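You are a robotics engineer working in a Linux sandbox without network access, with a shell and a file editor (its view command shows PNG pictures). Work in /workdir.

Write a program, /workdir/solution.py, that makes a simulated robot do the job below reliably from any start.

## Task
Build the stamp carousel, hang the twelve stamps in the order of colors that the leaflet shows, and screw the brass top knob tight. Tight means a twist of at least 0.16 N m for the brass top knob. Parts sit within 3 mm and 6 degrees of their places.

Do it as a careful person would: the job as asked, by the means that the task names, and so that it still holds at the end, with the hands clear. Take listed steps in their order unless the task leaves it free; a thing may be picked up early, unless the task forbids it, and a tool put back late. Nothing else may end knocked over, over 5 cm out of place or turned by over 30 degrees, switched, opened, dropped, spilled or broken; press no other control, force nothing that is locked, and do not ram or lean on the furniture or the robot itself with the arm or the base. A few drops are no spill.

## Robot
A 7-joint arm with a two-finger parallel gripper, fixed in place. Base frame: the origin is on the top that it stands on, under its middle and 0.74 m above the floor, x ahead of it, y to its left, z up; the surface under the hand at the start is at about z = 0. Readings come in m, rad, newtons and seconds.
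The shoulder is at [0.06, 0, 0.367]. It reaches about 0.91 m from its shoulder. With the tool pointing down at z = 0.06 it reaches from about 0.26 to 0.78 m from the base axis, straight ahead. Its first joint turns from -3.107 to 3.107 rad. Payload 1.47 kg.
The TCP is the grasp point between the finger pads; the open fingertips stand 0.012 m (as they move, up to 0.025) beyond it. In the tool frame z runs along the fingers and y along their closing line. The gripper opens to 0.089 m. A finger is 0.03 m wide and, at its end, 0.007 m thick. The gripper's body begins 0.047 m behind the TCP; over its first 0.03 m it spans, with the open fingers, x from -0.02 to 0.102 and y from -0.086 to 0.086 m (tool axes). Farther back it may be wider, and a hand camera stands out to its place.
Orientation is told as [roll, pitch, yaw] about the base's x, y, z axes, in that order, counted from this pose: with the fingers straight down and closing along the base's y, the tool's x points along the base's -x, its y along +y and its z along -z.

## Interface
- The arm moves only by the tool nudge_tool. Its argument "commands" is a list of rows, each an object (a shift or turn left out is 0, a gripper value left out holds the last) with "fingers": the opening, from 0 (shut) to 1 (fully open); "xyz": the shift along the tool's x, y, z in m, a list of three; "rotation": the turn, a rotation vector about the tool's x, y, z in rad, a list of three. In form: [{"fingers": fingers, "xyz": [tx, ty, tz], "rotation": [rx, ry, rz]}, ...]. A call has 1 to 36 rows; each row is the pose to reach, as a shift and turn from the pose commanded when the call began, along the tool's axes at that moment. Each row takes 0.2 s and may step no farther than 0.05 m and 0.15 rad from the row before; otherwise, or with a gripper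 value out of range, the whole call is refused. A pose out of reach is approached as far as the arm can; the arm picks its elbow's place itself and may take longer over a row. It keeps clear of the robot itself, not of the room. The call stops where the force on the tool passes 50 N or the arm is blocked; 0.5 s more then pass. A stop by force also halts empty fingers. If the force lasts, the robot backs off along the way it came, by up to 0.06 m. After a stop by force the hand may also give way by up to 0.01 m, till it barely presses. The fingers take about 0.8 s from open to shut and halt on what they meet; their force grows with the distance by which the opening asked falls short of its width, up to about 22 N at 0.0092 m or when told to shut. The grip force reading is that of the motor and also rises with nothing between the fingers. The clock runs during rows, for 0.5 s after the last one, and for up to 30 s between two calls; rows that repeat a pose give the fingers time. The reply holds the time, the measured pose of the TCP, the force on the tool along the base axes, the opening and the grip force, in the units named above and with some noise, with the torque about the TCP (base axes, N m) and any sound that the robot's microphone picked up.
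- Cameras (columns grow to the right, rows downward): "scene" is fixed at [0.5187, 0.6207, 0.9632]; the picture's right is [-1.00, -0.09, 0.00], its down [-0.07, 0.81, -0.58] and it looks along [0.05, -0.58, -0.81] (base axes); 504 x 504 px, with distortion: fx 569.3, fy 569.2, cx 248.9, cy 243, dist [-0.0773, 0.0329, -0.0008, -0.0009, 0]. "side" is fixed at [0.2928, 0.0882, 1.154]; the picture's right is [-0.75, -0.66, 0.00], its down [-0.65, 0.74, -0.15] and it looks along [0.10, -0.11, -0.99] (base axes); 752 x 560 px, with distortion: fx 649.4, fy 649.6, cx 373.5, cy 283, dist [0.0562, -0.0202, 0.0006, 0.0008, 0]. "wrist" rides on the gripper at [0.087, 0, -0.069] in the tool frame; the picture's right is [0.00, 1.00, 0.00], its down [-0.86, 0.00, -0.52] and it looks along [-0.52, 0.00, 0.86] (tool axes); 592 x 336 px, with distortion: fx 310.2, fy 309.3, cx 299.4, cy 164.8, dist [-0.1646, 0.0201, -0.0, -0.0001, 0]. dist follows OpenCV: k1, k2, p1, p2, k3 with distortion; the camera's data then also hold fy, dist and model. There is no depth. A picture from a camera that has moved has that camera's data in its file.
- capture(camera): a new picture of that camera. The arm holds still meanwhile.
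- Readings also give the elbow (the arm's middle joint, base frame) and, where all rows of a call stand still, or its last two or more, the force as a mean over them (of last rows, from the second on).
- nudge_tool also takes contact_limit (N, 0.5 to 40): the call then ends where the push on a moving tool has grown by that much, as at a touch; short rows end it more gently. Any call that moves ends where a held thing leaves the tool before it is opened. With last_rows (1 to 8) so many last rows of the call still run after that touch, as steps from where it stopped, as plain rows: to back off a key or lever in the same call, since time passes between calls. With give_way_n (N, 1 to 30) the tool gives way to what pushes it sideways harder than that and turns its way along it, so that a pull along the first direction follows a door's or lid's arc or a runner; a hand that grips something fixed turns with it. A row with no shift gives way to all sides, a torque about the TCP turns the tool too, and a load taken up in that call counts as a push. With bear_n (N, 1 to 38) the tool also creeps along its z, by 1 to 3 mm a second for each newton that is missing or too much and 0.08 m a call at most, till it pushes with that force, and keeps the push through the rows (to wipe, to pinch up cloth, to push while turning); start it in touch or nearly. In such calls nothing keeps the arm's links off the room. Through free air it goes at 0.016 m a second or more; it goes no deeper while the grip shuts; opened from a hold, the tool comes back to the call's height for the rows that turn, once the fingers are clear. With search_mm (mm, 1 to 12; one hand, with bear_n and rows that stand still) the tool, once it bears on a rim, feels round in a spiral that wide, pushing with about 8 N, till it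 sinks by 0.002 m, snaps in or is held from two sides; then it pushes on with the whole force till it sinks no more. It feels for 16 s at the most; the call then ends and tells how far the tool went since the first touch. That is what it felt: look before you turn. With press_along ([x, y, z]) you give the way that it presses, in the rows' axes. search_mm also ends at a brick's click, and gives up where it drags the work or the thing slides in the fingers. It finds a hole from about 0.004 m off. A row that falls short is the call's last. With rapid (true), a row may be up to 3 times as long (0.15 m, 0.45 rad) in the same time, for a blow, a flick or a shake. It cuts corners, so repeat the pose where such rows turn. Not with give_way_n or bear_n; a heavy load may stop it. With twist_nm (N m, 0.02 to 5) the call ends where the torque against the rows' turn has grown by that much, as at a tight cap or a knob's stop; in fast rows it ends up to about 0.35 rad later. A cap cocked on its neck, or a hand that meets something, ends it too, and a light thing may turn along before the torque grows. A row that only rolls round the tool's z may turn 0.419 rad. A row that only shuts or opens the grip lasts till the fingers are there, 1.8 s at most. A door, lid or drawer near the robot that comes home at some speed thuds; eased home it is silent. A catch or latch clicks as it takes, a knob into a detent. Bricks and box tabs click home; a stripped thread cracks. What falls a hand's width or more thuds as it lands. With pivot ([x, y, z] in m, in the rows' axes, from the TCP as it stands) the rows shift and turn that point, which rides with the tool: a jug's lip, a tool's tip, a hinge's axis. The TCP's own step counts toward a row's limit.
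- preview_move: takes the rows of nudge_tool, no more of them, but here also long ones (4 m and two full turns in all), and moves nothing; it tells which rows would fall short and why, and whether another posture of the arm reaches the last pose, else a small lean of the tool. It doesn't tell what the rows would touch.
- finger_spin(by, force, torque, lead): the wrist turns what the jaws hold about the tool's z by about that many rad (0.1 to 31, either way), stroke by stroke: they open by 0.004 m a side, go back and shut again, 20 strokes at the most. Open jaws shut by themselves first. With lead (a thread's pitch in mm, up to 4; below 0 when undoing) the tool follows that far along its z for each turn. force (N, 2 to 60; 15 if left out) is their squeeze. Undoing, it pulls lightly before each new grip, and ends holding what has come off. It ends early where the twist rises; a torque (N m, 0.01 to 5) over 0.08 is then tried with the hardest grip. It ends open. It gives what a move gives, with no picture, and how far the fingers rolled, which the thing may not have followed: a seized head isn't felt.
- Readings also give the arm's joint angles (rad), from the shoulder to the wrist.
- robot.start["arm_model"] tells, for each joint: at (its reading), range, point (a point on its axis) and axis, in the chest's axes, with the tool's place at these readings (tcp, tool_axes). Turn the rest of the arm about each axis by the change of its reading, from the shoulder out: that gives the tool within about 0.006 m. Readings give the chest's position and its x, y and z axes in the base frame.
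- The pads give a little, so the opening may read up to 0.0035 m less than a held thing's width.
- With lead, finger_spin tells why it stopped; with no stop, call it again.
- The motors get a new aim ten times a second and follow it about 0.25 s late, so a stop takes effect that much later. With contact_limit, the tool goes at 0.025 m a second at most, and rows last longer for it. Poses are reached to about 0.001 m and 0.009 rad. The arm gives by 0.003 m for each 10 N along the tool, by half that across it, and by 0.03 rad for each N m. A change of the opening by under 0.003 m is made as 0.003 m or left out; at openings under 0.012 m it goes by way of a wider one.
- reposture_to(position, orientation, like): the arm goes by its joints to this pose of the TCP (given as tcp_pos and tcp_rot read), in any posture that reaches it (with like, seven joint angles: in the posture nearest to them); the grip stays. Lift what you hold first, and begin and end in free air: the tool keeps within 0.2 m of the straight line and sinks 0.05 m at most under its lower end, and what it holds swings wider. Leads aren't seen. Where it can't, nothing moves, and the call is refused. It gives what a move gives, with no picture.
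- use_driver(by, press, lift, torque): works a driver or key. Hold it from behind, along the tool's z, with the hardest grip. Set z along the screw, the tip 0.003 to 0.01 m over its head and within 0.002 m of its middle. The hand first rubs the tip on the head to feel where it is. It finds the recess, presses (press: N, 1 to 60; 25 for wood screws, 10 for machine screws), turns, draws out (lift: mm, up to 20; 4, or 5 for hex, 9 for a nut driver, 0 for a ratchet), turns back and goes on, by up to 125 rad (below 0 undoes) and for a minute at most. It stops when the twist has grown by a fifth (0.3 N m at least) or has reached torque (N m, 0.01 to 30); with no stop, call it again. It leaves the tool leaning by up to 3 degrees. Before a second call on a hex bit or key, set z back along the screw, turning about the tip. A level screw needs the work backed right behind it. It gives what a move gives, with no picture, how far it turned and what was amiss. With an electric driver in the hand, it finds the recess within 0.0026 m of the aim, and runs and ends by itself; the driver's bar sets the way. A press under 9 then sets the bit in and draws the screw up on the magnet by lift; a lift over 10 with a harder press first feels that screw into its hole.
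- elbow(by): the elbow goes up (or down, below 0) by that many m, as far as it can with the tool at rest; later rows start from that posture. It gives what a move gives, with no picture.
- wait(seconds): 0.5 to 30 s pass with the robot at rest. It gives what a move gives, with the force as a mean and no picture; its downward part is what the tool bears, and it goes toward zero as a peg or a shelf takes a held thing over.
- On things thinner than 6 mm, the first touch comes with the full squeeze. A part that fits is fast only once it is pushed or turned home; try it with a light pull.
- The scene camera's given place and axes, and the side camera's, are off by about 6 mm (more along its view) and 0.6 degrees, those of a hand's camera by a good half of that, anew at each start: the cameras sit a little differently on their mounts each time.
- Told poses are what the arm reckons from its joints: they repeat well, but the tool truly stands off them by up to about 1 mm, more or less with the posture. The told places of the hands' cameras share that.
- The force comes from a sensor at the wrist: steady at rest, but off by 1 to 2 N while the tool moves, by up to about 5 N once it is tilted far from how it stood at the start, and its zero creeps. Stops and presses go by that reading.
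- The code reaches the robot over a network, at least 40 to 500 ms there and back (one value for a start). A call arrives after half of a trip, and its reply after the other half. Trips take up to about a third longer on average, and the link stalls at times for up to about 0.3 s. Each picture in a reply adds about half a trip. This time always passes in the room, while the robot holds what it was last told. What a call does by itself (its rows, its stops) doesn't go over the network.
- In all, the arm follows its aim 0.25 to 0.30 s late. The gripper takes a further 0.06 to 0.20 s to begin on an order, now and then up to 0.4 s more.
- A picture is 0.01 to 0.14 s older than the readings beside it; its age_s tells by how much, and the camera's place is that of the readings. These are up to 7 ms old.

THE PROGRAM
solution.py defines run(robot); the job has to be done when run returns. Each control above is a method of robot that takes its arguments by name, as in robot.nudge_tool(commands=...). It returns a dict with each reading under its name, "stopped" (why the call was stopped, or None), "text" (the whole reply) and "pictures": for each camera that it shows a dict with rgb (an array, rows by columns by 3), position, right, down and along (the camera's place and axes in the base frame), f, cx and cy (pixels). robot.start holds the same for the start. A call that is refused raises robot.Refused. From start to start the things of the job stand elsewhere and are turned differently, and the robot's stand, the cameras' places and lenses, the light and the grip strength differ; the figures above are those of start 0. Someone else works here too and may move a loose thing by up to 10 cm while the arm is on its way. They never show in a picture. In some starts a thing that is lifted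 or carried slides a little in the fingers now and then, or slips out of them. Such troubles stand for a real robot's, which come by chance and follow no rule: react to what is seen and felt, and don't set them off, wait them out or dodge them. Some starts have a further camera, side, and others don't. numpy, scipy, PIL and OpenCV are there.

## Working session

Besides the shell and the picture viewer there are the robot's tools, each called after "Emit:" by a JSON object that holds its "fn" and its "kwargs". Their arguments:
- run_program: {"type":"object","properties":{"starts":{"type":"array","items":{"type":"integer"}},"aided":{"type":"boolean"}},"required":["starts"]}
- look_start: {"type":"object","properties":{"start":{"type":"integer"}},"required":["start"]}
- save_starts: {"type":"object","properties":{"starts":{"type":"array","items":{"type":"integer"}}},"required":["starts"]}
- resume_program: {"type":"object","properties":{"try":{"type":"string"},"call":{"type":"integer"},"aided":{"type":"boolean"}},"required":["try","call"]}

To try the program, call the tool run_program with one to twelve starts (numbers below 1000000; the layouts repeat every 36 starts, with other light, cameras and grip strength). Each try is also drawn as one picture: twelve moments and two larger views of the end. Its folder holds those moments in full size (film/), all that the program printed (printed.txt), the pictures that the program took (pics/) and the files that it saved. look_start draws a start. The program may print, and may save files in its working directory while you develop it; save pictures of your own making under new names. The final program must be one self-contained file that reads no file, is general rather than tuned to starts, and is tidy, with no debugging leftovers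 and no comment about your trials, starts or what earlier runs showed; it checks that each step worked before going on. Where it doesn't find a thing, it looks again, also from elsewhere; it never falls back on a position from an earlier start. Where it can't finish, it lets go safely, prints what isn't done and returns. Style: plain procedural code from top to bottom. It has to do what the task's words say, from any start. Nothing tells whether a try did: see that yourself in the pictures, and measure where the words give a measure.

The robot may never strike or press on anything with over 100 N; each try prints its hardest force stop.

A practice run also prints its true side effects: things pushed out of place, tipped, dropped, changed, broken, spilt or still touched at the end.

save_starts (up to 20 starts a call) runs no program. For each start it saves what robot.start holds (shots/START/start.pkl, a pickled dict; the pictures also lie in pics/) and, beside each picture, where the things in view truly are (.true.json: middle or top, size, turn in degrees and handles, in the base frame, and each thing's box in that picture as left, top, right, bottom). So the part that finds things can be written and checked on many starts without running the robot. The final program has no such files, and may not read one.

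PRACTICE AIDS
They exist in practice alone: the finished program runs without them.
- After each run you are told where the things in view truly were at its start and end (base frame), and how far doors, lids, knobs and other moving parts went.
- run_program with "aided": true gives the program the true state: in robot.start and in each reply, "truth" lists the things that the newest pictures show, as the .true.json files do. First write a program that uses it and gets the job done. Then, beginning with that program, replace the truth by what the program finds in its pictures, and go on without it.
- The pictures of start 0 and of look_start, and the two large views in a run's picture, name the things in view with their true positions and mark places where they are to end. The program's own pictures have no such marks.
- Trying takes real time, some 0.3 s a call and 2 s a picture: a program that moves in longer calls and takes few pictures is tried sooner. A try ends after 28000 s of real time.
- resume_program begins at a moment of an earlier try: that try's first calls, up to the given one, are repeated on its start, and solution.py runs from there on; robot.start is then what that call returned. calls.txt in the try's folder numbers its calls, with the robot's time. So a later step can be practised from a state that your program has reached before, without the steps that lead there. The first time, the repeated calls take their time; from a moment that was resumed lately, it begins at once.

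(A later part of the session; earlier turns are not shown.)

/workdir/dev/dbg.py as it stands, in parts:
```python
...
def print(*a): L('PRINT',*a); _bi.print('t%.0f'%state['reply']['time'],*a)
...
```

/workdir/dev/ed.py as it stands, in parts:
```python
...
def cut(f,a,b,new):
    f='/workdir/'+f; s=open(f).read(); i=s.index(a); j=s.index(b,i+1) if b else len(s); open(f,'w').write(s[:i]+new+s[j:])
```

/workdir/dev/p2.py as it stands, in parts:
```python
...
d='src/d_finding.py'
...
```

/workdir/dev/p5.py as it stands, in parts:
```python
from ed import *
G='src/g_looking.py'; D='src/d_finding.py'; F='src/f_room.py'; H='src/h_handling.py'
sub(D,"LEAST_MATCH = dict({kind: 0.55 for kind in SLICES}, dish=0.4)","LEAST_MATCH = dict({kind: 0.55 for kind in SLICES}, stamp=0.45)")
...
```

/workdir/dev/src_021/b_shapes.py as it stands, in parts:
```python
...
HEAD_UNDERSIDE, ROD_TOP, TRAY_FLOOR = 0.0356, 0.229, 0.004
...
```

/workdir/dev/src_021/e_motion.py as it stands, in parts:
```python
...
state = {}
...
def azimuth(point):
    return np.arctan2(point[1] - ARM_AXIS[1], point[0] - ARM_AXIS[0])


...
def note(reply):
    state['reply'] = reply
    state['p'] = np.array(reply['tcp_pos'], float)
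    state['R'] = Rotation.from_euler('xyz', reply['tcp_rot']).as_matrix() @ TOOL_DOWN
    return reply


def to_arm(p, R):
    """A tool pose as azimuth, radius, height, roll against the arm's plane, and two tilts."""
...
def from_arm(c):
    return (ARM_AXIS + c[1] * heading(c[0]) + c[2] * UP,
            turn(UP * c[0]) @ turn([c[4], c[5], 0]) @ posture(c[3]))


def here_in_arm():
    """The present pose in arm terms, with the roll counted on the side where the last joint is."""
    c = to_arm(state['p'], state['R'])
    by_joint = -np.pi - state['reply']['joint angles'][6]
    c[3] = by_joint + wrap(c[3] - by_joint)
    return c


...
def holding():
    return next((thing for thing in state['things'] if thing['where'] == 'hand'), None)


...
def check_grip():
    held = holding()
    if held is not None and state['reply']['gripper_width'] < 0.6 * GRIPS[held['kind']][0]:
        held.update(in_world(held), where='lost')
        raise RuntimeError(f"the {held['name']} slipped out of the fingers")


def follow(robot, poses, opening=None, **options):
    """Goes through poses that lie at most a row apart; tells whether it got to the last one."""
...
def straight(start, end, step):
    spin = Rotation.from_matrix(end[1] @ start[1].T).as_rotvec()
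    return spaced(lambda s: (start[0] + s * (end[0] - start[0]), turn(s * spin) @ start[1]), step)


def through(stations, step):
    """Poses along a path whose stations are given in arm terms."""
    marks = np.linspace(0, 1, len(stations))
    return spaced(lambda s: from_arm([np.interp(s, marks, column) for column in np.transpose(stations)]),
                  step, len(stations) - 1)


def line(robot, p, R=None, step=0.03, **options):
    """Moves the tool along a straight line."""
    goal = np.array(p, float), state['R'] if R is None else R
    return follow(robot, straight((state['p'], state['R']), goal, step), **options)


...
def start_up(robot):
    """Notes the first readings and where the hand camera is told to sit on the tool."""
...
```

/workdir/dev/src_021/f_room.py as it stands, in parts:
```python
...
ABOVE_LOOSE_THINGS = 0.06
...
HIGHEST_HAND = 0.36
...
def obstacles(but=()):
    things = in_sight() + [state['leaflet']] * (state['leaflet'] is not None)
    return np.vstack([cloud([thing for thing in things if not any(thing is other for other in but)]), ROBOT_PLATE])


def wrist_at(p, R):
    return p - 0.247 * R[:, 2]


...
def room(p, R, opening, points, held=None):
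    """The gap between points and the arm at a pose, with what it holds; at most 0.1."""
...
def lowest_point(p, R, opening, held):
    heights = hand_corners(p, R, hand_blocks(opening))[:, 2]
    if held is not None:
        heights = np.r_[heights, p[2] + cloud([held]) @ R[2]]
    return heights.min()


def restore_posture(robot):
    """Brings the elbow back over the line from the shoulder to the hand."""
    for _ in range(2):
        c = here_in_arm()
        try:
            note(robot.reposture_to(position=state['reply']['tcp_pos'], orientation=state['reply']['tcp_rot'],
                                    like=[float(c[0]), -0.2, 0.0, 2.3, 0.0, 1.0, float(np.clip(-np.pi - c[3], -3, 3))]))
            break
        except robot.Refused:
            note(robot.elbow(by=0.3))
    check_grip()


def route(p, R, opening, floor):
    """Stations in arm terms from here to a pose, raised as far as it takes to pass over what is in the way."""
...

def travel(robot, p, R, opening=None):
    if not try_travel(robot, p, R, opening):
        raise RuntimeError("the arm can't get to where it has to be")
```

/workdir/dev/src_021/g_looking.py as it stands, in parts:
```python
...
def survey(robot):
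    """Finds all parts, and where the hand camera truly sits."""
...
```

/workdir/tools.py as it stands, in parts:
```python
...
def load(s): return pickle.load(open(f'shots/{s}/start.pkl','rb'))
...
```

```bash
cd /workdir && cat > dev/t47.py <<'E'
import pickle,numpy as np,glob,re,ast
from scipy.spatial.transform import Rotation as Ro
np.set_printoptions(precision=3,suppress=True,linewidth=200)
M=pickle.load(open('/workdir/shots/0/start.pkl','rb'))['arm_model']
def fk(q):
    R,t=np.eye(3),np.zeros(3); pts=[]
    for k in range(7):
        pts.append(R@M['point'][k]+t)
        r=Ro.from_rotvec(np.array(M['axis'][k])*(q[k]-M['at'][k])).as_matrix(); c=np.array(M['point'][k])
        t=R@(c-r@c)+t; R=R@r
    return R@M['tcp']+t+[0,0,.367],R@np.array(M['tool_axes']).T,np.array(pts)+[0,0,.367]
if __name__=='__main__':
  out=[]
  for f in sorted(glob.glob('/workdir/runs/0[12][0-9]_*/log.txt')):
    if int(f.split('/')[3][:3])<16: continue
    last=None
    for l in open(f):
        m=re.search(r'\] (nudge|repos|elbow|wait|finge)\d* t(\d+) (\[.*?\]) (\[.*?\]) F.* q (\[.*?\])',l)
        if not m: continue
        q=np.array(ast.literal_eval(m[5]))
        if m[1]=='repos' and last is not None:
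            P=np.array([fk(last+s*(q-last))[0] for s in np.linspace(0,1,11)]); d=P-P[0]-np.outer(np.linspace(0,1,11),P[-1]-P[0])
            out.append((d[:,2].max(),d[:,2].min(),np.linalg.norm(d[:,:2],axis=1).max(),f.split('/')[3],m[2],m[3],last,q))
        if m[1]=='elbow': print('ELBOW',f,last,l[:200])
        last=q
  print(len(out))
  for o in sorted(out,key=lambda o:-max(o[0],-o[1],o[2]))[:24]: print('%.3f %.3f %.3f'%o[:3],*o[3:])
  a=np.array([o[:3] for o in out if int(o[4])>12]); print('mid-run',np.percentile(np.abs(a),[50,90,100],axis=0))
E
python dev/t47.py
```

```text
ELBOW /workdir/runs/018_start20/log.txt [-2.2  1.4  1.1  3.  -1.2  0.8 -1.1]    [139] elbow0 t344 [0.2887, 0.1216, 0.1412] [-0.0, 0.85, -1.62] F [-0.2, -0.1, -0.5] w 0.0232 q [-2.2, 1.4, 1.1, 3.0, -1.2, 0.8, -1.1] out of reach, approached as far as the arm can: row 1

ELBOW /workdir/runs/018_start20/log.txt [-2.2  1.4  1.1  3.  -1.2  0.8 -1.1]    [140] elbow0 t345 [0.2887, 0.1216, 0.1412] [-0.0, 0.85, -1.62] F [-0.3, -0.1, -0.5] w 0.0232 q [-2.2, 1.4, 1.1, 3.0, -1.2, 0.8, -1.1] out of reach, approached as far as the arm can: row 1

ELBOW /workdir/runs/018_start20/log.txt [-2.4  2.   1.1  3.  -1.4  1.4 -1. ]    [143] elbow0 t348 [0.2884, 0.1215, 0.1656] [-0.0, 0.85, -1.62] F [-0.3, -0.1, -0.4] w 0.0232 q [-2.4, 2.0, 1.1, 3.0, -1.4, 1.4, -1.0] out of reach, approached as far as the arm can: row 1

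ELBOW /workdir/runs/018_start20/log.txt [-2.4  2.   1.1  3.  -1.4  1.4 -1. ]    [144] elbow0 t350 [0.2885, 0.1215, 0.1656] [-0.0, 0.85, -1.62] F [-0.4, -0.1, -0.3] w 0.0232 q [-2.4, 2.0, 1.1, 3.0, -1.4, 1.4, -1.0] out of reach, approached as far as the arm can: row 1

ELBOW /workdir/runs/018_start20/log.txt [-2.4  2.   1.1  3.  -1.4  1.4 -1. ]    [147] elbow0 t352 [0.2885, 0.1215, 0.1656] [-0.0, 0.85, -1.62] F [-0.2, -0.1, -0.4] w 0.0232 q [-2.4, 2.0, 1.1, 3.0, -1.4, 1.4, -1.0] out of reach, approached as far as the arm can: row 1

ELBOW /workdir/runs/018_start20/log.txt [-2.4  2.   1.1  3.  -1.4  1.4 -1. ]    [148] elbow0 t353 [0.2885, 0.1215, 0.1656] [-0.0, 0.85, -1.62] F [-0.3, 0.0, -0.4] w 0.0232 q [-2.4, 2.0, 1.1, 3.0, -1.4, 1.4, -1.0] out of reach, approached as far as the arm can: row 1

ELBOW /workdir/runs/018_start20/log.txt [-2.4  2.   1.1  3.  -1.4  1.4 -1. ]    [151] elbow0 t356 [0.2885, 0.1215, 0.1656] [-0.0, 0.85, -1.62] F [-0.2, -0.1, -0.5] w 0.0232 q [-2.4, 2.0, 1.1, 3.0, -1.4, 1.4, -1.0] out of reach, approached as far as the arm can: row 1

ELBOW /workdir/runs/018_start20/log.txt [-2.4  2.   1.1  3.  -1.4  1.4 -1. ]    [152] elbow0 t357 [0.2885, 0.1215, 0.1656] [-0.0, 0.85, -1.62] F [-0.2, -0.2, -0.5] w 0.0232 q [-2.4, 2.0, 1.1, 3.0, -1.4, 1.4, -1.0] out of reach, approached as far as the arm can: row 1

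ELBOW /workdir/runs/018_start20/log.txt [-2.4  2.   1.1  3.  -1.4  1.4 -1. ]    [155] elbow0 t360 [0.2885, 0.1215, 0.1656] [-0.0, 0.85, -1.62] F [-0.3, -0.1, -0.4] w 0.0232 q [-2.4, 2.0, 1.1, 3.0, -1.4, 1.4, -1.0] out of reach, approached as far as the arm can: row 1

ELBOW /workdir/runs/018_start20/log.txt [-2.4  2.   1.1  3.  -1.4  1.4 -1. ]    [156] elbow0 t361 [0.2885, 0.1215, 0.1656] [-0.0, 0.85, -1.62] F [-0.2, -0.2, -0.4] w 0.0232 q [-2.4, 2.0, 1.1, 3.0, -1.4, 1.4, -1.0] out of reach, approached as far as the arm can: row 1

ELBOW /workdir/runs/018_start20/log.txt [-2.4  2.   1.1  3.  -1.4  1.4 -1. ]    [159] elbow0 t364 [0.2885, 0.1215, 0.1656] [-0.0, 0.85, -1.62] F [-0.3, -0.2, -0.5] w 0.0232 q [-2.4, 2.0, 1.1, 3.0, -1.4, 1.4, -1.0] out of reach, approached as far as the arm can: row 1

ELBOW /workdir/runs/018_start20/log.txt [-2.4  2.   1.1  3.  -1.4  1.4 -1. ]    [160] elbow0 t365 [0.2885, 0.1215, 0.1656] [-0.0, 0.85, -1.62] F [-0.2, -0.1, -0.4] w 0.0232 q [-2.4, 2.0, 1.1, 3.0, -1.4, 1.4, -1.0] out of reach, approached as far as the arm can: row 1

ELBOW /workdir/runs/018_start20/log.txt [-2.4  2.   1.1  3.  -1.4  1.4 -1. ]    [163] elbow0 t368 [0.2885, 0.1215, 0.1656] [-0.0, 0.85, -1.62] F [-0.2, -0.2, -0.5] w 0.0232 q [-2.4, 2.0, 1.1, 3.0, -1.4, 1.4, -1.0] out of reach, approached as far as the arm can: row 1

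ELBOW /workdir/runs/018_start20/log.txt [-2.4  2.   1.1  3.  -1.4  1.4 -1. ]    [164] elbow0 t369 [0.2885, 0.1215, 0.1656] [-0.0, 0.85, -1.62] F [-0.3, -0.2, -0.5] w 0.0232 q [-2.4, 2.0, 1.1, 3.0, -1.4, 1.4, -1.0] out of reach, approached as far as the arm can: row 1

ELBOW /workdir/runs/018_start20/log.txt [-2.4  2.   1.1  3.  -1.4  1.4 -1. ]    [167] elbow0 t372 [0.2885, 0.1215, 0.1656] [-0.0, 0.85, -1.62] F [-0.3, -0.2, -0.4] w 0.0232 q [-2.4, 2.0, 1.1, 3.0, -1.4, 1.4, -1.0] out of reach, approached as far as the arm can: row 1

ELBOW /workdir/runs/018_start20/log.txt [-2.4  2.   1.1  3.  -1.4  1.4 -1. ]    [168] elbow0 t373 [0.2885, 0.1215, 0.1656] [-0.0, 0.85, -1.62] F [-0.3, 0.0, -0.4] w 0.0232 q [-2.4, 2.0, 1.1, 3.0, -1.4, 1.4, -1.0] out of reach, approached as far as the arm can: row 1

ELBOW /workdir/runs/018_start20/log.txt [-2.4  2.   1.1  3.  -1.4  1.4 -1. ]    [171] elbow0 t376 [0.2885, 0.1215, 0.1656] [-0.0, 0.85, -1.62] F [-0.3, -0.1, -0.4] w 0.0232 q [-2.4, 2.0, 1.1, 3.0, -1.4, 1.4, -1.0] out of reach, approached as far as the arm can: row 1

ELBOW /workdir/runs/018_start20/log.txt [-2.4  2.   1.1  3.  -1.4  1.4 -1. ]    [172] elbow0 t377 [0.2885, 0.1215, 0.1656] [-0.0, 0.85, -1.62] F [-0.3, -0.1, -0.4] w 0.0232 q [-2.4, 2.0, 1.1, 3.0, -1.4, 1.4, -1.0] out of reach, approached as far as the arm can: row 1

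ELBOW /workdir/runs/018_start20/log.txt [-2.4  2.   1.1  3.  -1.4  1.4 -1. ]    [175] elbow0 t380 [0.2885, 0.1215, 0.1656] [-0.0, 0.85, -1.62] F [-0.3, -0.2, -0.3] w 0.0232 q [-2.4, 2.0, 1.1, 3.0, -1.4, 1.4, -1.0] out of reach, approached as far as the arm can: row 1

ELBOW /workdir/runs/018_start20/log.txt [-2.4  2.   1.1  3.  -1.4  1.4 -1. ]    [176] elbow0 t381 [0.2885, 0.1215, 0.1656] [-0.0, 0.85, -1.62] F [-0.1, -0.2, -0.4] w 0.0232 q [-2.4, 2.0, 1.1, 3.0, -1.4, 1.4, -1.0] out of reach, approached as far as the arm can: row 1

ELBOW /workdir/runs/018_start8/log.txt [-0.4  0.5  2.4  2.8 -0.5  1.2 -0.3]    [280] elbow0 t635 [0.0123, 0.1972, 0.1938] [-0.09, -0.47, -0.42] F [-0.3, 1.2, -0.8] w 0.0889 q [-0.4, 0.5, 2.4, 2.8, -0.5, 1.2, -0.3] out of reach, approached as far as the arm can: row 1 stops so
ELBOW /workdir/runs/018_start8/log.txt [-0.4  0.5  2.4  2.8 -0.5  1.2 -0.3]    [281] elbow0 t636 [0.0123, 0.1972, 0.1938] [-0.09, -0.47, -0.42] F [-0.2, 1.3, -0.8] w 0.0889 q [-0.4, 0.5, 2.4, 2.8, -0.5, 1.2, -0.3] out of reach, approached as far as the arm can: row 1 stops so
ELBOW /workdir/runs/018_start8/log.txt [-0.4  0.5  2.4  2.7 -0.5  1.4 -0.2]    [284] elbow0 t640 [0.0125, 0.1974, 0.2192] [-0.09, -0.47, -0.42] F [-0.3, 1.1, -0.9] w 0.0889 q [-0.4, 0.5, 2.4, 2.7, -0.5, 1.4, -0.2] out of reach, approached as far as the arm can: row 1 stops so
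ELBOW /workdir/runs/018_start8/log.txt [-0.4  0.5  2.4  2.7 -0.5  1.4 -0.2]    [285] elbow0 t641 [0.0125, 0.1974, 0.2192] [-0.09, -0.47, -0.42] F [-0.3, 1.2, -0.9] w 0.0889 q [-0.4, 0.5, 2.4, 2.7, -0.5, 1.4, -0.2] out of reach, approached as far as the arm can: row 1 stops so
ELBOW /workdir/runs/018_start8/log.txt [-0.4  0.6  2.5  2.7 -0.5  1.4 -0.3]    [288] elbow0 t644 [0.0115, 0.1963, 0.2431] [-0.09, -0.47, -0.42] F [-0.2, 1.1, -1.0] w 0.0889 q [-0.4, 0.6, 2.5, 2.7, -0.5, 1.4, -0.3] out of reach, approached as far as the arm can: row 1 stops so
ELBOW /workdir/runs/018_start8/log.txt [-0.4  0.6  2.5  2.7 -0.5  1.4 -0.3]    [289] elbow0 t645 [0.0115, 0.1963, 0.2432] [-0.09, -0.47, -0.42] F [-0.4, 1.3, -0.9] w 0.0889 q [-0.4, 0.6, 2.5, 2.7, -0.5, 1.4, -0.3] out of reach, approached as far as the arm can: row 1 stops so
ELBOW /workdir/runs/018_start8/log.txt [ 2.9 -0.5 -0.9  2.7 -0.5  1.4 -0. ]    [401] elbow0 t903 [0.0158, 0.188, 0.2011] [0.0, -0.55, -0.63] F [-0.7, 1.4, -1.0] w 0.0889 q [2.9, -0.5, -0.9, 2.7, -0.5, 1.4, -0.0] out of reach, approached as far as the arm can: row 1 stops so f
ELBOW /workdir/runs/018_start8/log.txt [ 2.9 -0.5 -0.9  2.7 -0.5  1.4 -0. ]    [402] elbow0 t904 [0.0158, 0.188, 0.2011] [0.0, -0.55, -0.63] F [-0.6, 1.4, -1.0] w 0.0889 q [2.9, -0.5, -0.9, 2.7, -0.5, 1.4, -0.0] out of reach, approached as far as the arm can: row 1 stops so f
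ELBOW /workdir/runs/018_start8/log.txt [ 2.7 -0.4 -0.7  2.8 -0.4  1.3 -0.1]    [507] elbow0 t1134 [0.0192, 0.1862, 0.2016] [0.0, -0.54, -0.73] F [-0.6, 1.5, -0.9] w 0.0889 q [2.7, -0.4, -0.7, 2.8, -0.4, 1.3, -0.1] out of reach, approached as far as the arm can: row 1 stops so
ELBOW /workdir/runs/018_start8/log.txt [ 2.7 -0.4 -0.7  2.8 -0.4  1.3 -0.1]    [508] elbow0 t1136 [0.0192, 0.1862, 0.2016] [0.0, -0.54, -0.73] F [-0.6, 1.7, -0.9] w 0.0889 q [2.7, -0.4, -0.7, 2.8, -0.4, 1.3, -0.1] out of reach, approached as far as the arm can: row 1 stops so
ELBOW /workdir/runs/018_start8/log.txt [ 2.9 -0.5 -0.9  2.7 -0.5  1.4  0. ]    [511] elbow0 t1139 [0.0132, 0.1828, 0.2063] [0.0, -0.55, -0.68] F [-0.5, 1.8, -1.1] w 0.0889 q [2.9, -0.5, -0.9, 2.7, -0.5, 1.4, 0.0] out of reach, approached as far as the arm can: row 1 stops so 
ELBOW /workdir/runs/018_start8/log.txt [ 2.9 -0.5 -0.9  2.7 -0.5  1.4  0. ]    [512] elbow0 t1141 [0.0132, 0.1828, 0.2063] [0.0, -0.55, -0.68] F [-0.5, 1.8, -1.0] w 0.0889 q [2.9, -0.5, -0.9, 2.7, -0.5, 1.4, 0.0] out of reach, approached as far as the arm can: row 1 stops so 
ELBOW /workdir/runs/018_start8/log.txt [ 2.9 -0.6 -0.8  2.7 -0.5  1.5  0. ]    [515] elbow0 t1145 [0.0134, 0.183, 0.2337] [-0.0, -0.55, -0.68] F [-0.5, 1.9, -0.9] w 0.0889 q [2.9, -0.6, -0.8, 2.7, -0.5, 1.5, 0.0] out of reach, approached as far as the arm can: row 1 stops so 
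ELBOW /workdir/runs/018_start8/log.txt [ 2.9 -0.6 -0.8  2.7 -0.5  1.5  0. ]    [516] elbow0 t1146 [0.0134, 0.183, 0.2337] [-0.0, -0.55, -0.68] F [-0.5, 1.8, -0.9] w 0.0889 q [2.9, -0.6, -0.8, 2.7, -0.5, 1.5, 0.0] out of reach, approached as far as the arm can: row 1 stops so 
ELBOW /workdir/runs/018_start8/log.txt [ 1.9 -0.3  0.1  2.6 -0.2  1.3 -0.6]    [630] elbow0 t1397 [-0.0062, 0.2398, 0.2415] [-0.12, -0.42, -0.43] F [-0.6, 1.2, -0.8] w 0.0889 q [1.9, -0.3, 0.1, 2.6, -0.2, 1.3, -0.6] out of reach, approached as far as the arm can: row 1 stops 
ELBOW /workdir/runs/018_start8/log.txt [ 1.9 -0.3  0.1  2.6 -0.2  1.3 -0.6]    [631] elbow0 t1399 [-0.0062, 0.2398, 0.2415] [-0.12, -0.42, -0.43] F [-0.6, 1.2, -0.8] w 0.0889 q [1.9, -0.3, 0.1, 2.6, -0.2, 1.3, -0.6] out of reach, approached as far as the arm can: row 1 stops 
ELBOW /workdir/runs/021_start21/log.txt [-2.3  0.5  2.2  2.9 -1.   1.2 -0.3]    [327] elbow0 t764 [0.226, -0.1045, 0.1533] [-0.0, -0.63, -2.13] F [0.5, -0.5, 0.3] w 0.0191 q [-2.5, 0.4, 2.4, 3.0, -0.9, 1.1, -0.3] out of reach, approached as far as the arm can: row 1

ELBOW /workdir/runs/021_start21/log.txt [-2.5  0.4  2.4  3.  -0.9  1.1 -0.3]    [328] elbow0 t765 [0.2257, -0.1046, 0.1529] [0.01, -0.63, -2.14] F [0.6, -0.5, 0.1] w 0.0191 q [-2.8, 0.3, 2.7, 3.0, -0.8, 1.0, -0.4] out of reach, approached as far as the arm can: row 1

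ELBOW /workdir/runs/021_start21/log.txt [-2.  -0.   2.6  2.2 -0.5  1.2 -0.9]    [332] elbow0 t772 [0.4563, 0.1312, 0.2713] [-0.0, -0.56, -1.36] F [0.2, -0.5, 0.2] w 0.0191 q [-2.0, -0.0, 2.6, 2.2, -0.5, 1.2, -0.9] out of reach, approached as far as the arm can: row 1

ELBOW /workdir/runs/021_start21/log.txt [-2.  -0.   2.6  2.2 -0.5  1.2 -0.9]    [333] elbow0 t774 [0.4563, 0.1312, 0.2713] [-0.0, -0.56, -1.36] F [0.3, -0.5, 0.1] w 0.0191 q [-2.0, -0.0, 2.6, 2.2, -0.5, 1.2, -0.9] out of reach, approached as far as the arm can: row 1

ELBOW /workdir/runs/021_start23/log.txt [ 2.2 -0.5 -0.2  2.9 -0.3  1.1 -0.1]    [520] elbow0 t1407 [0.0198, 0.1728, 0.1879] [0.03, -0.44, -0.83] F [0.3, 0.5, 0.2] w 0.0888 q [2.2, -0.5, -0.2, 2.9, -0.3, 1.1, -0.1] out of reach, approached as far as the arm can: row 1 hardest p
ELBOW /workdir/runs/021_start23/log.txt [ 2.2 -0.5 -0.2  2.9 -0.3  1.1 -0.1]    [521] elbow0 t1408 [0.0198, 0.1728, 0.1879] [0.03, -0.44, -0.83] F [0.6, 0.5, 0.3] w 0.0888 q [2.2, -0.5, -0.2, 2.9, -0.3, 1.1, -0.1] out of reach, approached as far as the arm can: row 1 hardest p
ELBOW /workdir/runs/021_start23/log.txt [ 2.2 -0.5 -0.2  2.8 -0.3  1.2 -0.1]    [524] elbow0 t1412 [0.0203, 0.1719, 0.2134] [0.03, -0.44, -0.83] F [0.6, 0.7, 0.0] w 0.0888 q [2.2, -0.5, -0.2, 2.8, -0.3, 1.3, -0.1] out of reach, approached as far as the arm can: row 1 hardest p
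ELBOW /workdir/runs/021_start23/log.txt [ 2.2 -0.5 -0.2  2.8 -0.3  1.3 -0.1]    [525] elbow0 t1413 [0.0203, 0.1719, 0.2134] [0.03, -0.44, -0.83] F [0.7, 0.8, 0.1] w 0.0888 q [2.2, -0.5, -0.2, 2.8, -0.3, 1.3, -0.1] out of reach, approached as far as the arm can: row 1 hardest p
356
0.326 0.000 0.189 017_start45 530 [0.3101, 0.2303, 0.1318] [ 3.  -1.1 -1.7  2.4  1.7 -1.3 -0.5] [ 1.  -0.  -0.2  2.7 -0.5  0.4  1.7]
0.000 -0.093 0.227 017_start1 713 [0.483, -0.0754, 0.134] [ 0.8  1.4 -1.2  1.4 -2.7 -1.2  1.7] [ 0.5  0.5 -0.3  2.1 -0.6  1.1 -0.6]
0.000 -0.177 0.061 021_start17 6 [0.453, -0.0003, 0.3598] [-1.6  0.9  2.1  2.2 -0.8  1.5 -2.5] [ 0.4 -0.3 -0.3  2.2 -0.1  1.2 -3.1]
0.000 -0.160 0.050 016_start59 6 [0.4877, -0.0103, 0.3603] [-1.6  0.8  1.9  2.1 -0.7  1.4 -2.6] [ 0.6 -0.2 -0.6  2.1 -0.1  1.2 -3.1]
0.154 0.000 0.044 017_start35 462 [0.481, 0.0421, 0.1762] [ 2.3 -0.5 -2.2  2.1 -0.4  1.1  0.5] [ 0.1  0.3 -0.   2.1  0.1  1.1  0.1]
0.000 -0.088 0.114 017_start32 867 [0.1697, 0.2034, 0.2339] [-0.9  0.9  2.1  2.7 -0.7  1.5  0.4] [ 1.2 -0.5 -0.1  2.7 -0.1  1.2 -0.2]
0.000 -0.093 0.106 018_start8 655 [0.1778, 0.1993, 0.2364] [-1.1  0.8  2.2  2.7 -0.6  1.4  0.3] [ 1.2 -0.5 -0.1  2.7 -0.1  1.2 -0.2]
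0.000 -0.089 0.053 018_start8 50 [0.5461, 0.2311, 0.2376] [-0.6  0.9  1.4  1.9 -1.   1.3 -1.3] [ 0.5  0.3  0.   1.9 -0.1  0.9 -1.9]
0.088 0.000 0.028 019_start110 5 [0.4533, -0.0904, 0.3596] [-1.8 -0.9  1.1  2.1  0.8  1.5  2.2] [-0.2 -0.2  0.   2.2  0.   1.2  2.9]
0.000 -0.078 0.046 017_start35 55 [0.5331, 0.2243, 0.2372] [-0.7  0.8  1.4  1.9 -0.9  1.2 -1.3] [ 0.4  0.3  0.   2.  -0.1  0.9 -1.9]
0.054 0.000 0.075 018_start2 555 [0.3723, -0.1457, 0.1344] [ 0.8 -0.7 -1.8  2.9 -0.2  0.1 -1.4] [-0.6  0.  -0.1  2.7  1.4  0.6 -2.5]
0.000 -0.075 0.048 016_start45 54 [0.5695, 0.2413, 0.2376] [-0.5  0.9  1.3  1.7 -1.   1.3 -1.3] [ 0.5  0.4  0.   1.8 -0.1  0.9 -1.9]
0.000 -0.075 0.048 017_start45 52 [0.5701, 0.2408, 0.2374] [-0.5  0.9  1.3  1.7 -1.   1.3 -1.3] [ 0.5  0.4  0.   1.8 -0.1  0.9 -1.9]
0.070 0.000 0.009 017_start35 814 [0.4732, -0.0594, 0.2728] [ 1.8 -0.3 -1.9  2.  -0.2  1.3  0.4] [-0.2  0.1  0.   2.   0.1  1.3  0.1]
0.000 -0.066 0.033 019_start101 48 [0.5925, 0.2659, 0.2353] [-0.3  0.9  1.2  1.6 -0.9  1.2 -1.4] [ 0.5  0.5  0.   1.6 -0.1  1.  -1.9]
0.000 -0.062 0.036 019_start108 49 [0.6169, 0.1909, 0.2363] [-0.5  0.9  1.2  1.6 -0.9  1.2 -1.4] [ 0.3  0.5  0.   1.7 -0.1  1.  -1.9]
0.000 -0.062 0.028 019_start104 51 [0.6107, 0.1914, 0.2378] [-0.5  0.8  1.2  1.7 -0.9  1.2 -1.4] [ 0.3  0.4  0.   1.7 -0.1  1.  -1.9]
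0.000 -0.061 0.036 018_start2 55 [0.5846, -0.3071, 0.2369] [-1.3  0.9  1.2  1.5 -0.9  1.3 -1.4] [-0.5  0.5  0.   1.6 -0.1  1.  -1.9]
0.000 -0.059 0.053 021_start5 717 [0.4491, 0.2537, 0.1321] [ 1.8  1.  -1.   2.   0.1  0.9 -1.2] [ 0.8  0.6  0.1  1.9 -0.8  1.2 -0.6]
0.058 0.000 0.014 017_start28 4 [0.4518, 0.1008, 0.3595] [ 1.6 -0.7 -1.1  2.2 -0.6  1.4 -2.4] [ 0.3 -0.2 -0.   2.2 -0.   1.2 -2.9]
0.000 -0.058 0.027 021_start5 45 [0.5454, 0.2336, 0.2381] [-0.6  0.7  1.2  1.9 -0.8  1.1 -1.4] [ 0.5  0.3  0.   1.9 -0.1  0.9 -1.9]
0.053 0.000 0.012 017_start31 4 [0.4605, 0.0486, 0.3592] [ 1.5 -0.7 -1.1  2.2 -0.6  1.4 -2.5] [ 0.2 -0.2 -0.1  2.2 -0.   1.2 -3. ]
0.000 -0.053 0.036 018_start20 395 [0.6714, -0.0016, 0.1334] [-0.3  1.3  1.1  1.2 -1.6  1.9 -0.7] [ 0.3  1.  -0.1  1.2 -0.7  1.3 -0.9]
0.053 0.000 0.021 021_start23 5 [0.4278, -0.1237, 0.4262] [-1.8 -0.9  1.1  2.1  0.8  1.5  2.2] [-0.7 -0.4  0.3  2.2  0.2  1.3  2.6]
mid-run [[0.    0.    0.003]
 [0.013 0.027 0.017]
 [0.326 0.093 0.227]]
```

```bash
cd /workdir && grep -h REFUSED runs/0[12][0-9]_*/log.txt | cut -c1-260 | sort | uniq -c | sort -rn | head -8; cat > dev/t48.py <<'E'
from t47 import *
from scipy.optimize import minimize
lo,hi=np.array(M['range']).T
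def err(q,p,R):
    a,b,_=fk(q); return np.r_[a-p,0.3*Ro.from_matrix(b@R.T).as_rotvec()]
def nearest(like,p,R,seeds):
    best=None
    for s in seeds:
        r=minimize(lambda q:((q-like)**2).sum(),np.clip(s,lo,hi),jac=lambda q:2*(q-like),constraints={'type':'eq','fun':err,'args':(p,R)},bounds=list(zip(lo,hi)),method='SLSQP',options={'maxiter':60})
        if np.abs(err(r.x,p,R)).max()<1e-3 and (best is None or r.fun<best.fun): best=r
    return best.x
def swing(a,b,p):
    d=np.array([fk(a+s*(b-a))[0]-p for s in np.linspace(0,1,9)]); return np.array([d[:,2].max(),-d[:,2].min(),np.linalg.norm(d[:,:2],axis=1).max()])
cases=[[3,-1.1,-1.7,2.4,1.7,-1.3,-.5],[.8,1.4,-1.2,1.4,-2.7,-1.2,1.7],[-1.6,.9,2.1,2.2,-.8,1.5,-2.5],[2.3,-.5,-2.2,2.1,-.4,1.1,.5],[-.9,.9,2.1,2.7,-.7,1.5,.4],[-.6,.9,1.4,1.9,-1,1.3,-1.3],[-1.8,-.9,1.1,2.1,.8,1.5,2.2],[.8,-.7,-1.8,2.9,-.2,.1,-1.4],[1.8,-.3,-1.9,2,-.2,1.3,.4],[1.8,1,-1,2,.1,.9,-1.2],[1.6,-.7,-1.1,2.2,-.6,1.4,-2.4],[-.3,1.3,1.1,1.2,-1.6,1.9,-.7],[-2.3,.5,2.2,2.9,-1,1.2,-.3]]
q7=[1.7,-.6,-3,.1,-.2,-1.9,2.8,-1.6,.1,-1.1,-2.9,-1.2,-1.2]
for q,e in zip(cases,q7):
    q=np.array(q,float); p,R,_=fk(q); goal=np.array([np.arctan2(p[1],p[0]-.06),-.2,0,2.3,0,1,e]); end=nearest(goal,p,R,[goal,q]); row=[]
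    for step in (9,0.6,0.4):
        cur=q; worst=np.zeros(3); n=int(np.abs(goal-q)[::2].max()/step)+2
        for like in np.linspace(q,goal,n)[1:]:
            nxt=nearest(like,p,R,[like,cur,end]); worst=np.maximum(worst,swing(cur,nxt,p)); cur=nxt
        row+=[n-1,worst]
    print(q,*row)
E
cd dev && python t48.py
```

```text
     97    REFUSED reposture_to it found no way there; nothing moved
[ 3.  -1.1 -1.7  2.4  1.7 -1.3 -0.5] 1 [0.346 0.    0.186] 4 [0.227 0.    0.199] 6 [0.225 0.    0.199]
[ 0.8  1.4 -1.2  1.4 -2.7 -1.2  1.7] 1 [0.    0.113 0.208] 5 [0.    0.1   0.203] 7 [0.    0.099 0.203]
[-1.6  0.9  2.1  2.2 -0.8  1.5 -2.5] 1 [0.    0.175 0.062] 4 [0.    0.169 0.054] 6 [0.    0.169 0.054]
[ 2.3 -0.5 -2.2  2.1 -0.4  1.1  0.5] 1 [ 0.157 -0.     0.045] 4 [0.146 0.003 0.031] 6 [0.148 0.001 0.03 ]
[-0.9  0.9  2.1  2.7 -0.7  1.5  0.4] 1 [0.    0.077 0.111] 4 [0.001 0.065 0.107] 6 [0.001 0.065 0.107]
[-0.6  0.9  1.4  1.9 -1.   1.3 -1.3] 1 [0.    0.085 0.056] 3 [0.    0.013 0.012] 4 [0.    0.009 0.006]
[-1.8 -0.9  1.1  2.1  0.8  1.5  2.2] 1 [0.085 0.    0.031] 3 [0.013 0.    0.005] 4 [0.011 0.    0.003]
[ 0.8 -0.7 -1.8  2.9 -0.2  0.1 -1.4] 1 [ 0.05  -0.     0.071] 4 [0.048 0.    0.058] 5 [0.037 0.    0.05 ]
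[ 1.8 -0.3 -1.9  2.  -0.2  1.3  0.4] 1 [0.071 0.    0.009] 4 [0.06  0.002 0.006] 5 [0.056 0.002 0.005]
[ 1.8  1.  -1.   2.   0.1  0.9 -1.2] 1 [0.    0.039 0.038] 3 [0.    0.006 0.005] 4 [0.    0.003 0.003]
[ 1.6 -0.7 -1.1  2.2 -0.6  1.4 -2.4] 1 [0.055 0.    0.013] 3 [0.009 0.    0.002] 4 [0.005 0.    0.001]
[-0.3  1.3  1.1  1.2 -1.6  1.9 -0.7] 1 [0.    0.063 0.047] 3 [0.    0.009 0.008] 5 [0.    0.003 0.003]
[-2.3  0.5  2.2  2.9 -1.   1.2 -0.3] 1 [0.    0.049 0.083] 4 [0.001 0.044 0.094] 6 [0.    0.044 0.095]
```

```bash
cd /workdir/dev && cat > p6.py <<'E'
from ed import *
cut('src/f_room.py','def restore_posture(robot):','def travel(robot','''def route(p, R, opening=None):
    """Stations in arm terms from here to a pose, raised as far as it takes to pass over what is in the way."""
    held, points, opening = holding(), obstacles(), max(state['reply']['gripper_width'], opening or 0)
    floor = ABOVE_LOOSE_THINGS if state['stand'] is not None and state['stand']['where'] == 'table' else ROD_TOP
    stations = np.linspace(here_in_arm(), to_arm(p, R), 13)
    for c in stations:
        c[2] += max(floor + 0.02 - lowest_point(*from_arm(c), opening, held), 0)
        while c[2] < HIGHEST_HAND and room(*from_arm(c), opening, points, held) < 0.025:
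            c[2] = min(c[2] + 0.015, HIGHEST_HAND)
    heights = np.max([np.r_[stations[1:, 2], 0], stations[:, 2], np.r_[0, stations[:-1, 2]]], 0)
    stations[:, 2] = np.minimum(np.maximum.accumulate(heights), np.maximum.accumulate(heights[::-1])[::-1])
    return stations


def follow_route(robot, p, R, opening=None):
    """Goes up, round the arm's axis and down to a pose; tells whether it got there."""
    stations, step = route(p, R, opening), 0.042 if holding() is None else 0.032
    here, first, last = (state['p'], state['R']), from_arm(stations[0]), from_arm(stations[-1])
    poses = straight(here, first, step) * bool(first[0][2] > here[0][2] + 0.002) + through(stations, step)
    return follow(robot, poses + straight(last, (p, R), step) * bool(last[0][2] > p[2] + 0.0005), opening)


def restore_posture(robot, p, R):
    """Brings the elbow back over the line from the shoulder to the hand, before the way to a pose."""
    line(robot, [*state['p'][:2], min(route(p, R)[0, 2] + 0.025, HIGHEST_HAND)])
    joints = note(robot.elbow(by=0.3))['joint angles']
    # A shoulder that has turned right round can only turn back without swinging the hand while the upper arm is upright.
    if abs(joints[2]) > 1 and abs(joints[1]) > 0.1:
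        bearing = azimuth(p if state['stand'] is None else state['stand']['p'])
        follow_route(robot, *from_arm([bearing, 0.47, 0.34, np.clip(here_in_arm()[3], -5, -1), 0, 0]))
        note(robot.elbow(by=0.3))
    c = here_in_arm()
    try:
        note(robot.reposture_to(position=state['reply']['tcp_pos'], orientation=state['reply']['tcp_rot'],
                                like=[float(c[0]), -0.2, 0.0, 2.3, 0.0, 1.0, float(np.clip(-np.pi - c[3], -3, 3))]))
    except robot.Refused:
        pass
    check_grip()


def try_travel(robot, p, R, opening=None):
    """Takes the hand to a pose, with the elbow up; tells whether the arm could reach it."""
    for attempt in range(3):
        if abs(state['reply']['joint angles'][2]) > 0.7 or attempt > 0:
            restore_posture(robot, p, R)
        if follow_route(robot, p, R, opening):
            return True
        if state['reply']['stopped']:
            break
    state['blocked'] = state['blocked'][-2:] + [wrist_at(p, R)]
    if state['reply']['stopped']:
        raise RuntimeError(f"the arm was stopped on its way: {state['reply']['stopped']}")
    return False


''')
E
python p6.py && cat > e23.py <<'E'


# ---- experiment: only the survey, to watch the posture changes
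def run(robot):
    start_up(robot)
    print('start',np.round(state['reply']['joint angles'],2))
    survey(robot)
E
cd .. && ./mk.sh dev/e23.py && python dev/names.py
```

```text
1954 solution.py
undefined set()
unused set()
```

Emit:
{"fn": "run_program", "kwargs": {"starts": [23,17,59,110,28,45], "aided": true}}

```text
start 23: the program ran to its end; ended at 76 s after 28 calls; force stops 0; side effects: none; picture: runs/023_start23/film.png
truly, at the start (base frame, m): carousel stand middle [0.503, 0.117, 0.115], turned -138.0 degrees; long sleeve middle [0.274, 0.009, 0.029], turned -135.0 degrees; large stamp rack middle [0.78, 0.312, 0.014], turned -139.0 degrees; red stamp middle [0.267, -0.173, 0.032], turned -135.0 degrees; orange stamp middle [0.355, -0.173, 0.032], turned -135.0 degrees; yellow stamp middle [0.311, -0.041, 0.032], turned -135.0 degrees; green stamp middle [0.399, -0.041, 0.032], turned -135.0 degrees; teal stamp middle [0.223, -0.129, 0.032], turned -135.0 degrees; blue stamp middle [0.443, -0.085, 0.032], turned -135.0 degrees; purple stamp middle [0.311, -0.129, 0.032], turned -135.0 degrees; pink stamp middle [0.311, -0.216, 0.032], turned -135.0 degrees; long sleeve middle [0.217, -0.047, 0.029], turned -135.0 degrees; small stamp rack middle [0.592, 0.311, 0.014], turned -139.0 degrees; black stamp middle [0.399, -0.129, 0.032], turned -135.0 degrees; white stamp middle [0.267, -0.085, 0.032], turned -135.0 degrees; brown stamp middle [0.355, -0.085, 0.032], turned -135.0 degrees
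truly, at the end (base frame, m): carousel stand middle [0.503, 0.117, 0.115], turned -138.0 degrees; long sleeve middle [0.274, 0.009, 0.029], turned -135.0 degrees; large stamp rack middle [0.78, 0.312, 0.014], turned -139.0 degrees; red stamp middle [0.267, -0.173, 0.032], turned -135.0 degrees; orange stamp middle [0.355, -0.173, 0.032], turned -135.0 degrees; yellow stamp middle [0.311, -0.041, 0.032], turned -135.0 degrees; green stamp middle [0.399, -0.041, 0.032], turned -135.0 degrees; teal stamp middle [0.223, -0.129, 0.032], turned -135.0 degrees; blue stamp middle [0.443, -0.085, 0.032], turned -135.0 degrees; purple stamp middle [0.311, -0.129, 0.032], turned -135.0 degrees; pink stamp middle [0.311, -0.216, 0.032], turned -135.0 degrees; long sleeve middle [0.217, -0.047, 0.029], turned -135.0 degrees; small stamp rack middle [0.592, 0.311, 0.014], turned -139.0 degrees; black stamp middle [0.399, -0.129, 0.032], turned -135.0 degrees; white stamp middle [0.267, -0.085, 0.032], turned -135.0 degrees; brown stamp middle [0.355, -0.085, 0.032], turned -135.0 degrees
t0 start [-1.85 -0.91  1.24  2.24  0.86  1.39  2.14]

start 17: the program ran to its end; ended at 91 s after 45 calls; force stops 0; side effects: none; picture: runs/023_start17/film.png
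truly, at the start (base frame, m): carousel stand middle [0.545, 0.067, 0.115], turned -139.0 degrees; long sleeve middle [0.309, -0.026, 0.029], turned -135.0 degrees; large stamp rack middle [0.83, 0.28, 0.014], turned -124.0 degrees; red stamp middle [0.303, -0.208, 0.032], turned -135.0 degrees; orange stamp middle [0.39, -0.208, 0.032], turned -135.0 degrees; yellow stamp middle [0.346, -0.076, 0.032], turned -135.0 degrees; green stamp middle [0.434, -0.076, 0.032], turned -135.0 degrees; teal stamp middle [0.259, -0.164, 0.032], turned -135.0 degrees; blue stamp middle [0.478, -0.12, 0.032], turned -135.0 degrees; purple stamp middle [0.346, -0.164, 0.032], turned -135.0 degrees; pink stamp middle [0.346, -0.252, 0.032], turned -135.0 degrees; long sleeve middle [0.252, -0.083, 0.029], turned -135.0 degrees; small stamp rack middle [0.648, 0.231, 0.014], turned -124.0 degrees; black stamp middle [0.434, -0.164, 0.032], turned -135.0 degrees; white stamp middle [0.303, -0.12, 0.032], turned -135.0 degrees; brown stamp middle [0.39, -0.12, 0.032], turned -135.0 degrees
truly, at the end (base frame, m): carousel stand middle [0.545, 0.067, 0.115], turned -139.0 degrees; long sleeve middle [0.309, -0.026, 0.029], turned -135.0 degrees; large stamp rack middle [0.83, 0.28, 0.014], turned -124.0 degrees; red stamp middle [0.303, -0.208, 0.032], turned -135.0 degrees; orange stamp middle [0.39, -0.208, 0.032], turned -135.0 degrees; yellow stamp middle [0.346, -0.076, 0.032], turned -135.0 degrees; green stamp middle [0.434, -0.076, 0.032], turned -135.0 degrees; teal stamp middle [0.259, -0.164, 0.032], turned -135.0 degrees; blue stamp middle [0.478, -0.12, 0.032], turned -135.0 degrees; purple stamp middle [0.346, -0.164, 0.032], turned -135.0 degrees; pink stamp middle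 [0.346, -0.252, 0.032], turned -135.0 degrees; long sleeve middle [0.252, -0.083, 0.029], turned -135.0 degrees; small stamp rack middle [0.648, 0.231, 0.014], turned -124.0 degrees; black stamp middle [0.434, -0.164, 0.032], turned -135.0 degrees; white stamp middle [0.303, -0.12, 0.032], turned -135.0 degrees; brown stamp middle [0.39, -0.12, 0.032], turned -135.0 degrees
t0 start [-1.64  0.96  1.97  2.26 -0.86  1.44 -2.44]

start 59: the program ran to its end; ended at 77 s after 37 calls; force stops 0; side effects: none; picture: runs/023_start59/film.png
truly, at the start (base frame, m): carousel stand middle [0.503, 0.117, 0.115], turned -138.0 degrees; long sleeve middle [0.274, 0.009, 0.029], turned -135.0 degrees; large stamp rack middle [0.78, 0.312, 0.014], turned -139.0 degrees; red stamp middle [0.267, -0.173, 0.032], turned -135.0 degrees; orange stamp middle [0.355, -0.173, 0.032], turned -135.0 degrees; yellow stamp middle [0.311, -0.041, 0.032], turned -135.0 degrees; green stamp middle [0.399, -0.041, 0.032], turned -135.0 degrees; teal stamp middle [0.223, -0.129, 0.032], turned -135.0 degrees; blue stamp middle [0.443, -0.085, 0.032], turned -135.0 degrees; purple stamp middle [0.311, -0.129, 0.032], turned -135.0 degrees; pink stamp middle [0.311, -0.216, 0.032], turned -135.0 degrees; long sleeve middle [0.217, -0.047, 0.029], turned -135.0 degrees; small stamp rack middle [0.592, 0.311, 0.014], turned -139.0 degrees; black stamp middle [0.399, -0.129, 0.032], turned -135.0 degrees; white stamp middle [0.267, -0.085, 0.032], turned -135.0 degrees; brown stamp middle [0.355, -0.085, 0.032], turned -135.0 degrees
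truly, at the end (base frame, m): carousel stand middle [0.503, 0.117, 0.115], turned -138.0 degrees; long sleeve middle [0.274, 0.009, 0.029], turned -135.0 degrees; large stamp rack middle [0.78, 0.312, 0.014], turned -139.0 degrees; red stamp middle [0.267, -0.173, 0.032], turned -135.0 degrees; orange stamp middle [0.355, -0.173, 0.032], turned -135.0 degrees; yellow stamp middle [0.311, -0.041, 0.032], turned -135.0 degrees; green stamp middle [0.399, -0.041, 0.032], turned -135.0 degrees; teal stamp middle [0.223, -0.129, 0.032], turned -135.0 degrees; blue stamp middle [0.443, -0.085, 0.032], turned -135.0 degrees; purple stamp middle [0.311, -0.129, 0.032], turned -135.0 degrees; pink stamp middle [0.311, -0.216, 0.032], turned -135.0 degrees; long sleeve middle [0.217, -0.047, 0.029], turned -135.0 degrees; small stamp rack middle [0.592, 0.311, 0.014], turned -139.0 degrees; black stamp middle [0.399, -0.129, 0.032], turned -135.0 degrees; white stamp middle [0.267, -0.085, 0.032], turned -135.0 degrees; brown stamp middle [0.355, -0.085, 0.032], turned -135.0 degrees
t0 start [-1.6   0.78  1.89  2.12 -0.74  1.39 -2.57]

start 110: the program ran to its end; ended at 70 s after 30 calls; force stops 0; side effects: none; picture: runs/023_start110/film.png
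truly, at the start (base frame, m): carousel stand middle [0.314, -0.335, 0.115], turned -174.0 degrees; long sleeve middle [0.1, -0.237, 0.029], turned -180.0 degrees; large stamp rack middle [0.675, -0.392, 0.014], turned -180.0 degrees; red stamp middle [-0.033, -0.361, 0.032], turned -180.0 degrees; orange stamp middle [0.029, -0.423, 0.032], turned -180.0 degrees; yellow stamp middle [0.091, -0.299, 0.032], turned -180.0 degrees; green stamp middle [0.153, -0.361, 0.032], turned -180.0 degrees; teal stamp middle [-0.033, -0.299, 0.032], turned -180.0 degrees; blue stamp middle [0.153, -0.423, 0.032], turned -180.0 degrees; purple stamp middle [0.029, -0.361, 0.032], turned -180.0 degrees; pink stamp middle [-0.033, -0.423, 0.032], turned -180.0 degrees; long sleeve middle [0.02, -0.237, 0.029], turned -180.0 degrees; small stamp rack middle [0.532, -0.27, 0.014], turned -180.0 degrees; black stamp middle [0.091, -0.423, 0.032], turned -180.0 degrees; white stamp middle [0.029, -0.299, 0.032], turned -180.0 degrees; brown stamp middle [0.091, -0.361, 0.032], turned -180.0 degrees
truly, at the end (base frame, m): carousel stand middle [0.314, -0.335, 0.115], turned -174.0 degrees; long sleeve middle [0.1, -0.237, 0.029], turned -180.0 degrees; large stamp rack middle [0.675, -0.392, 0.014], turned -180.0 degrees; red stamp middle [-0.033, -0.361, 0.032], turned -180.0 degrees; orange stamp middle [0.029, -0.423, 0.032], turned -180.0 degrees; yellow stamp middle [0.091, -0.299, 0.032], turned -180.0 degrees; green stamp middle [0.153, -0.361, 0.032], turned -180.0 degrees; teal stamp middle [-0.033, -0.299, 0.032], turned -180.0 degrees; blue stamp middle [0.153, -0.423, 0.032], turned -180.0 degrees; purple stamp middle [0.029, -0.361, 0.032], turned -180.0 degrees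; pink stamp middle [-0.033, -0.423, 0.032], turned -180.0 degrees; long sleeve middle [0.02, -0.237, 0.029], turned -180.0 degrees; small stamp rack middle [0.532, -0.27, 0.014], turned -180.0 degrees; black stamp middle [0.091, -0.423, 0.032], turned -180.0 degrees; white stamp middle [0.029, -0.299, 0.032], turned -180.0 degrees; brown stamp middle [0.091, -0.361, 0.032], turned -180.0 degrees
t0 start [-1.78 -0.95  1.26  2.27  0.91  1.39  2.2 ]

start 28: the program ran to its end; ended at 70 s after 35 calls; force stops 0; side effects: none; picture: runs/023_start28/film.png
truly, at the start (base frame, m): carousel stand middle [0.503, 0.03, 0.115], turned -120.0 degrees; long sleeve middle [0.274, -0.062, 0.029], turned -135.0 degrees; large stamp rack middle [0.759, 0.256, 0.014], turned -133.0 degrees; red stamp middle [0.267, -0.243, 0.032], turned -135.0 degrees; orange stamp middle [0.355, -0.243, 0.032], turned -135.0 degrees; yellow stamp middle [0.311, -0.112, 0.032], turned -135.0 degrees; green stamp middle [0.399, -0.112, 0.032], turned -135.0 degrees; teal stamp middle [0.223, -0.199, 0.032], turned -135.0 degrees; blue stamp middle [0.443, -0.156, 0.032], turned -135.0 degrees; purple stamp middle [0.311, -0.199, 0.032], turned -135.0 degrees; pink stamp middle [0.311, -0.287, 0.032], turned -135.0 degrees; long sleeve middle [0.217, -0.118, 0.029], turned -135.0 degrees; small stamp rack middle [0.572, 0.233, 0.014], turned -133.0 degrees; black stamp middle [0.399, -0.199, 0.032], turned -135.0 degrees; white stamp middle [0.267, -0.156, 0.032], turned -135.0 degrees; brown stamp middle [0.355, -0.156, 0.032], turned -135.0 degrees
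truly, at the end (base frame, m): carousel stand middle [0.57, 0.011, 0.115], turned -118.0 degrees; long sleeve middle [0.274, -0.062, 0.029], turned -135.0 degrees; large stamp rack middle [0.759, 0.256, 0.014], turned -133.0 degrees; red stamp middle [0.267, -0.243, 0.032], turned -135.0 degrees; orange stamp middle [0.355, -0.243, 0.032], turned -135.0 degrees; yellow stamp middle [0.311, -0.112, 0.032], turned -135.0 degrees; green stamp middle [0.399, -0.112, 0.032], turned -135.0 degrees; teal stamp middle [0.223, -0.199, 0.032], turned -135.0 degrees; blue stamp middle [0.443, -0.156, 0.032], turned -135.0 degrees; purple stamp middle [0.311, -0.199, 0.032], turned -135.0 degrees; pink stamp middle [0.311, -0.287, 0.032], turned -135.0 degrees; long sleeve middle [0.217, -0.118, 0.029], turned -135.0 degrees; small stamp rack middle [0.572, 0.233, 0.014], turned -133.0 degrees; black stamp middle [0.399, -0.199, 0.032], turned -135.0 degrees; white stamp middle [0.267, -0.156, 0.032], turned -135.0 degrees; brown stamp middle [0.355, -0.156, 0.032], turned -135.0 degrees
t0 start [ 1.64 -0.7  -1.12  2.18 -0.63  1.36 -2.35]

start 45: the program ran to its end; ended at 66 s after 24 calls; force stops 0; side effects: none; picture: runs/023_start45/film.png
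truly, at the start (base frame, m): carousel stand middle [0.445, 0.028, 0.115], turned -144.0 degrees; long sleeve middle [0.203, -0.062, 0.029], turned -135.0 degrees; large stamp rack middle [0.694, 0.269, 0.014], turned -126.0 degrees; red stamp middle [0.197, -0.243, 0.032], turned -135.0 degrees; orange stamp middle [0.284, -0.243, 0.032], turned -135.0 degrees; yellow stamp middle [0.24, -0.112, 0.032], turned -135.0 degrees; green stamp middle [0.328, -0.112, 0.032], turned -135.0 degrees; teal stamp middle [0.153, -0.199, 0.032], turned -135.0 degrees; blue stamp middle [0.372, -0.156, 0.032], turned -135.0 degrees; purple stamp middle [0.24, -0.199, 0.032], turned -135.0 degrees; pink stamp middle [0.24, -0.287, 0.032], turned -135.0 degrees; long sleeve middle [0.146, -0.118, 0.029], turned -135.0 degrees; small stamp rack middle [0.512, 0.224, 0.014], turned -126.0 degrees; black stamp middle [0.328, -0.199, 0.032], turned -135.0 degrees; white stamp middle [0.197, -0.156, 0.032], turned -135.0 degrees; brown stamp middle [0.284, -0.156, 0.032], turned -135.0 degrees
truly, at the end (base frame, m): carousel stand middle [0.445, 0.028, 0.115], turned -144.0 degrees; long sleeve middle [0.203, -0.062, 0.029], turned -135.0 degrees; large stamp rack middle [0.694, 0.269, 0.014], turned -126.0 degrees; red stamp middle [0.197, -0.243, 0.032], turned -135.0 degrees; orange stamp middle [0.284, -0.243, 0.032], turned -135.0 degrees; yellow stamp middle [0.24, -0.112, 0.032], turned -135.0 degrees; green stamp middle [0.328, -0.112, 0.032], turned -135.0 degrees; teal stamp middle [0.153, -0.199, 0.032], turned -135.0 degrees; blue stamp middle [0.372, -0.156, 0.032], turned -135.0 degrees; purple stamp middle [0.24, -0.199, 0.032], turned -135.0 degrees; pink stamp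 middle [0.24, -0.287, 0.032], turned -135.0 degrees; long sleeve middle [0.146, -0.118, 0.029], turned -135.0 degrees; small stamp rack middle [0.512, 0.224, 0.014], turned -126.0 degrees; black stamp middle [0.328, -0.199, 0.032], turned -135.0 degrees; white stamp middle [0.197, -0.156, 0.032], turned -135.0 degrees; brown stamp middle [0.284, -0.156, 0.032], turned -135.0 degrees
t0 start [ 0.18  0.04  0.25  2.21 -0.01  0.9  -2.7 ]
```

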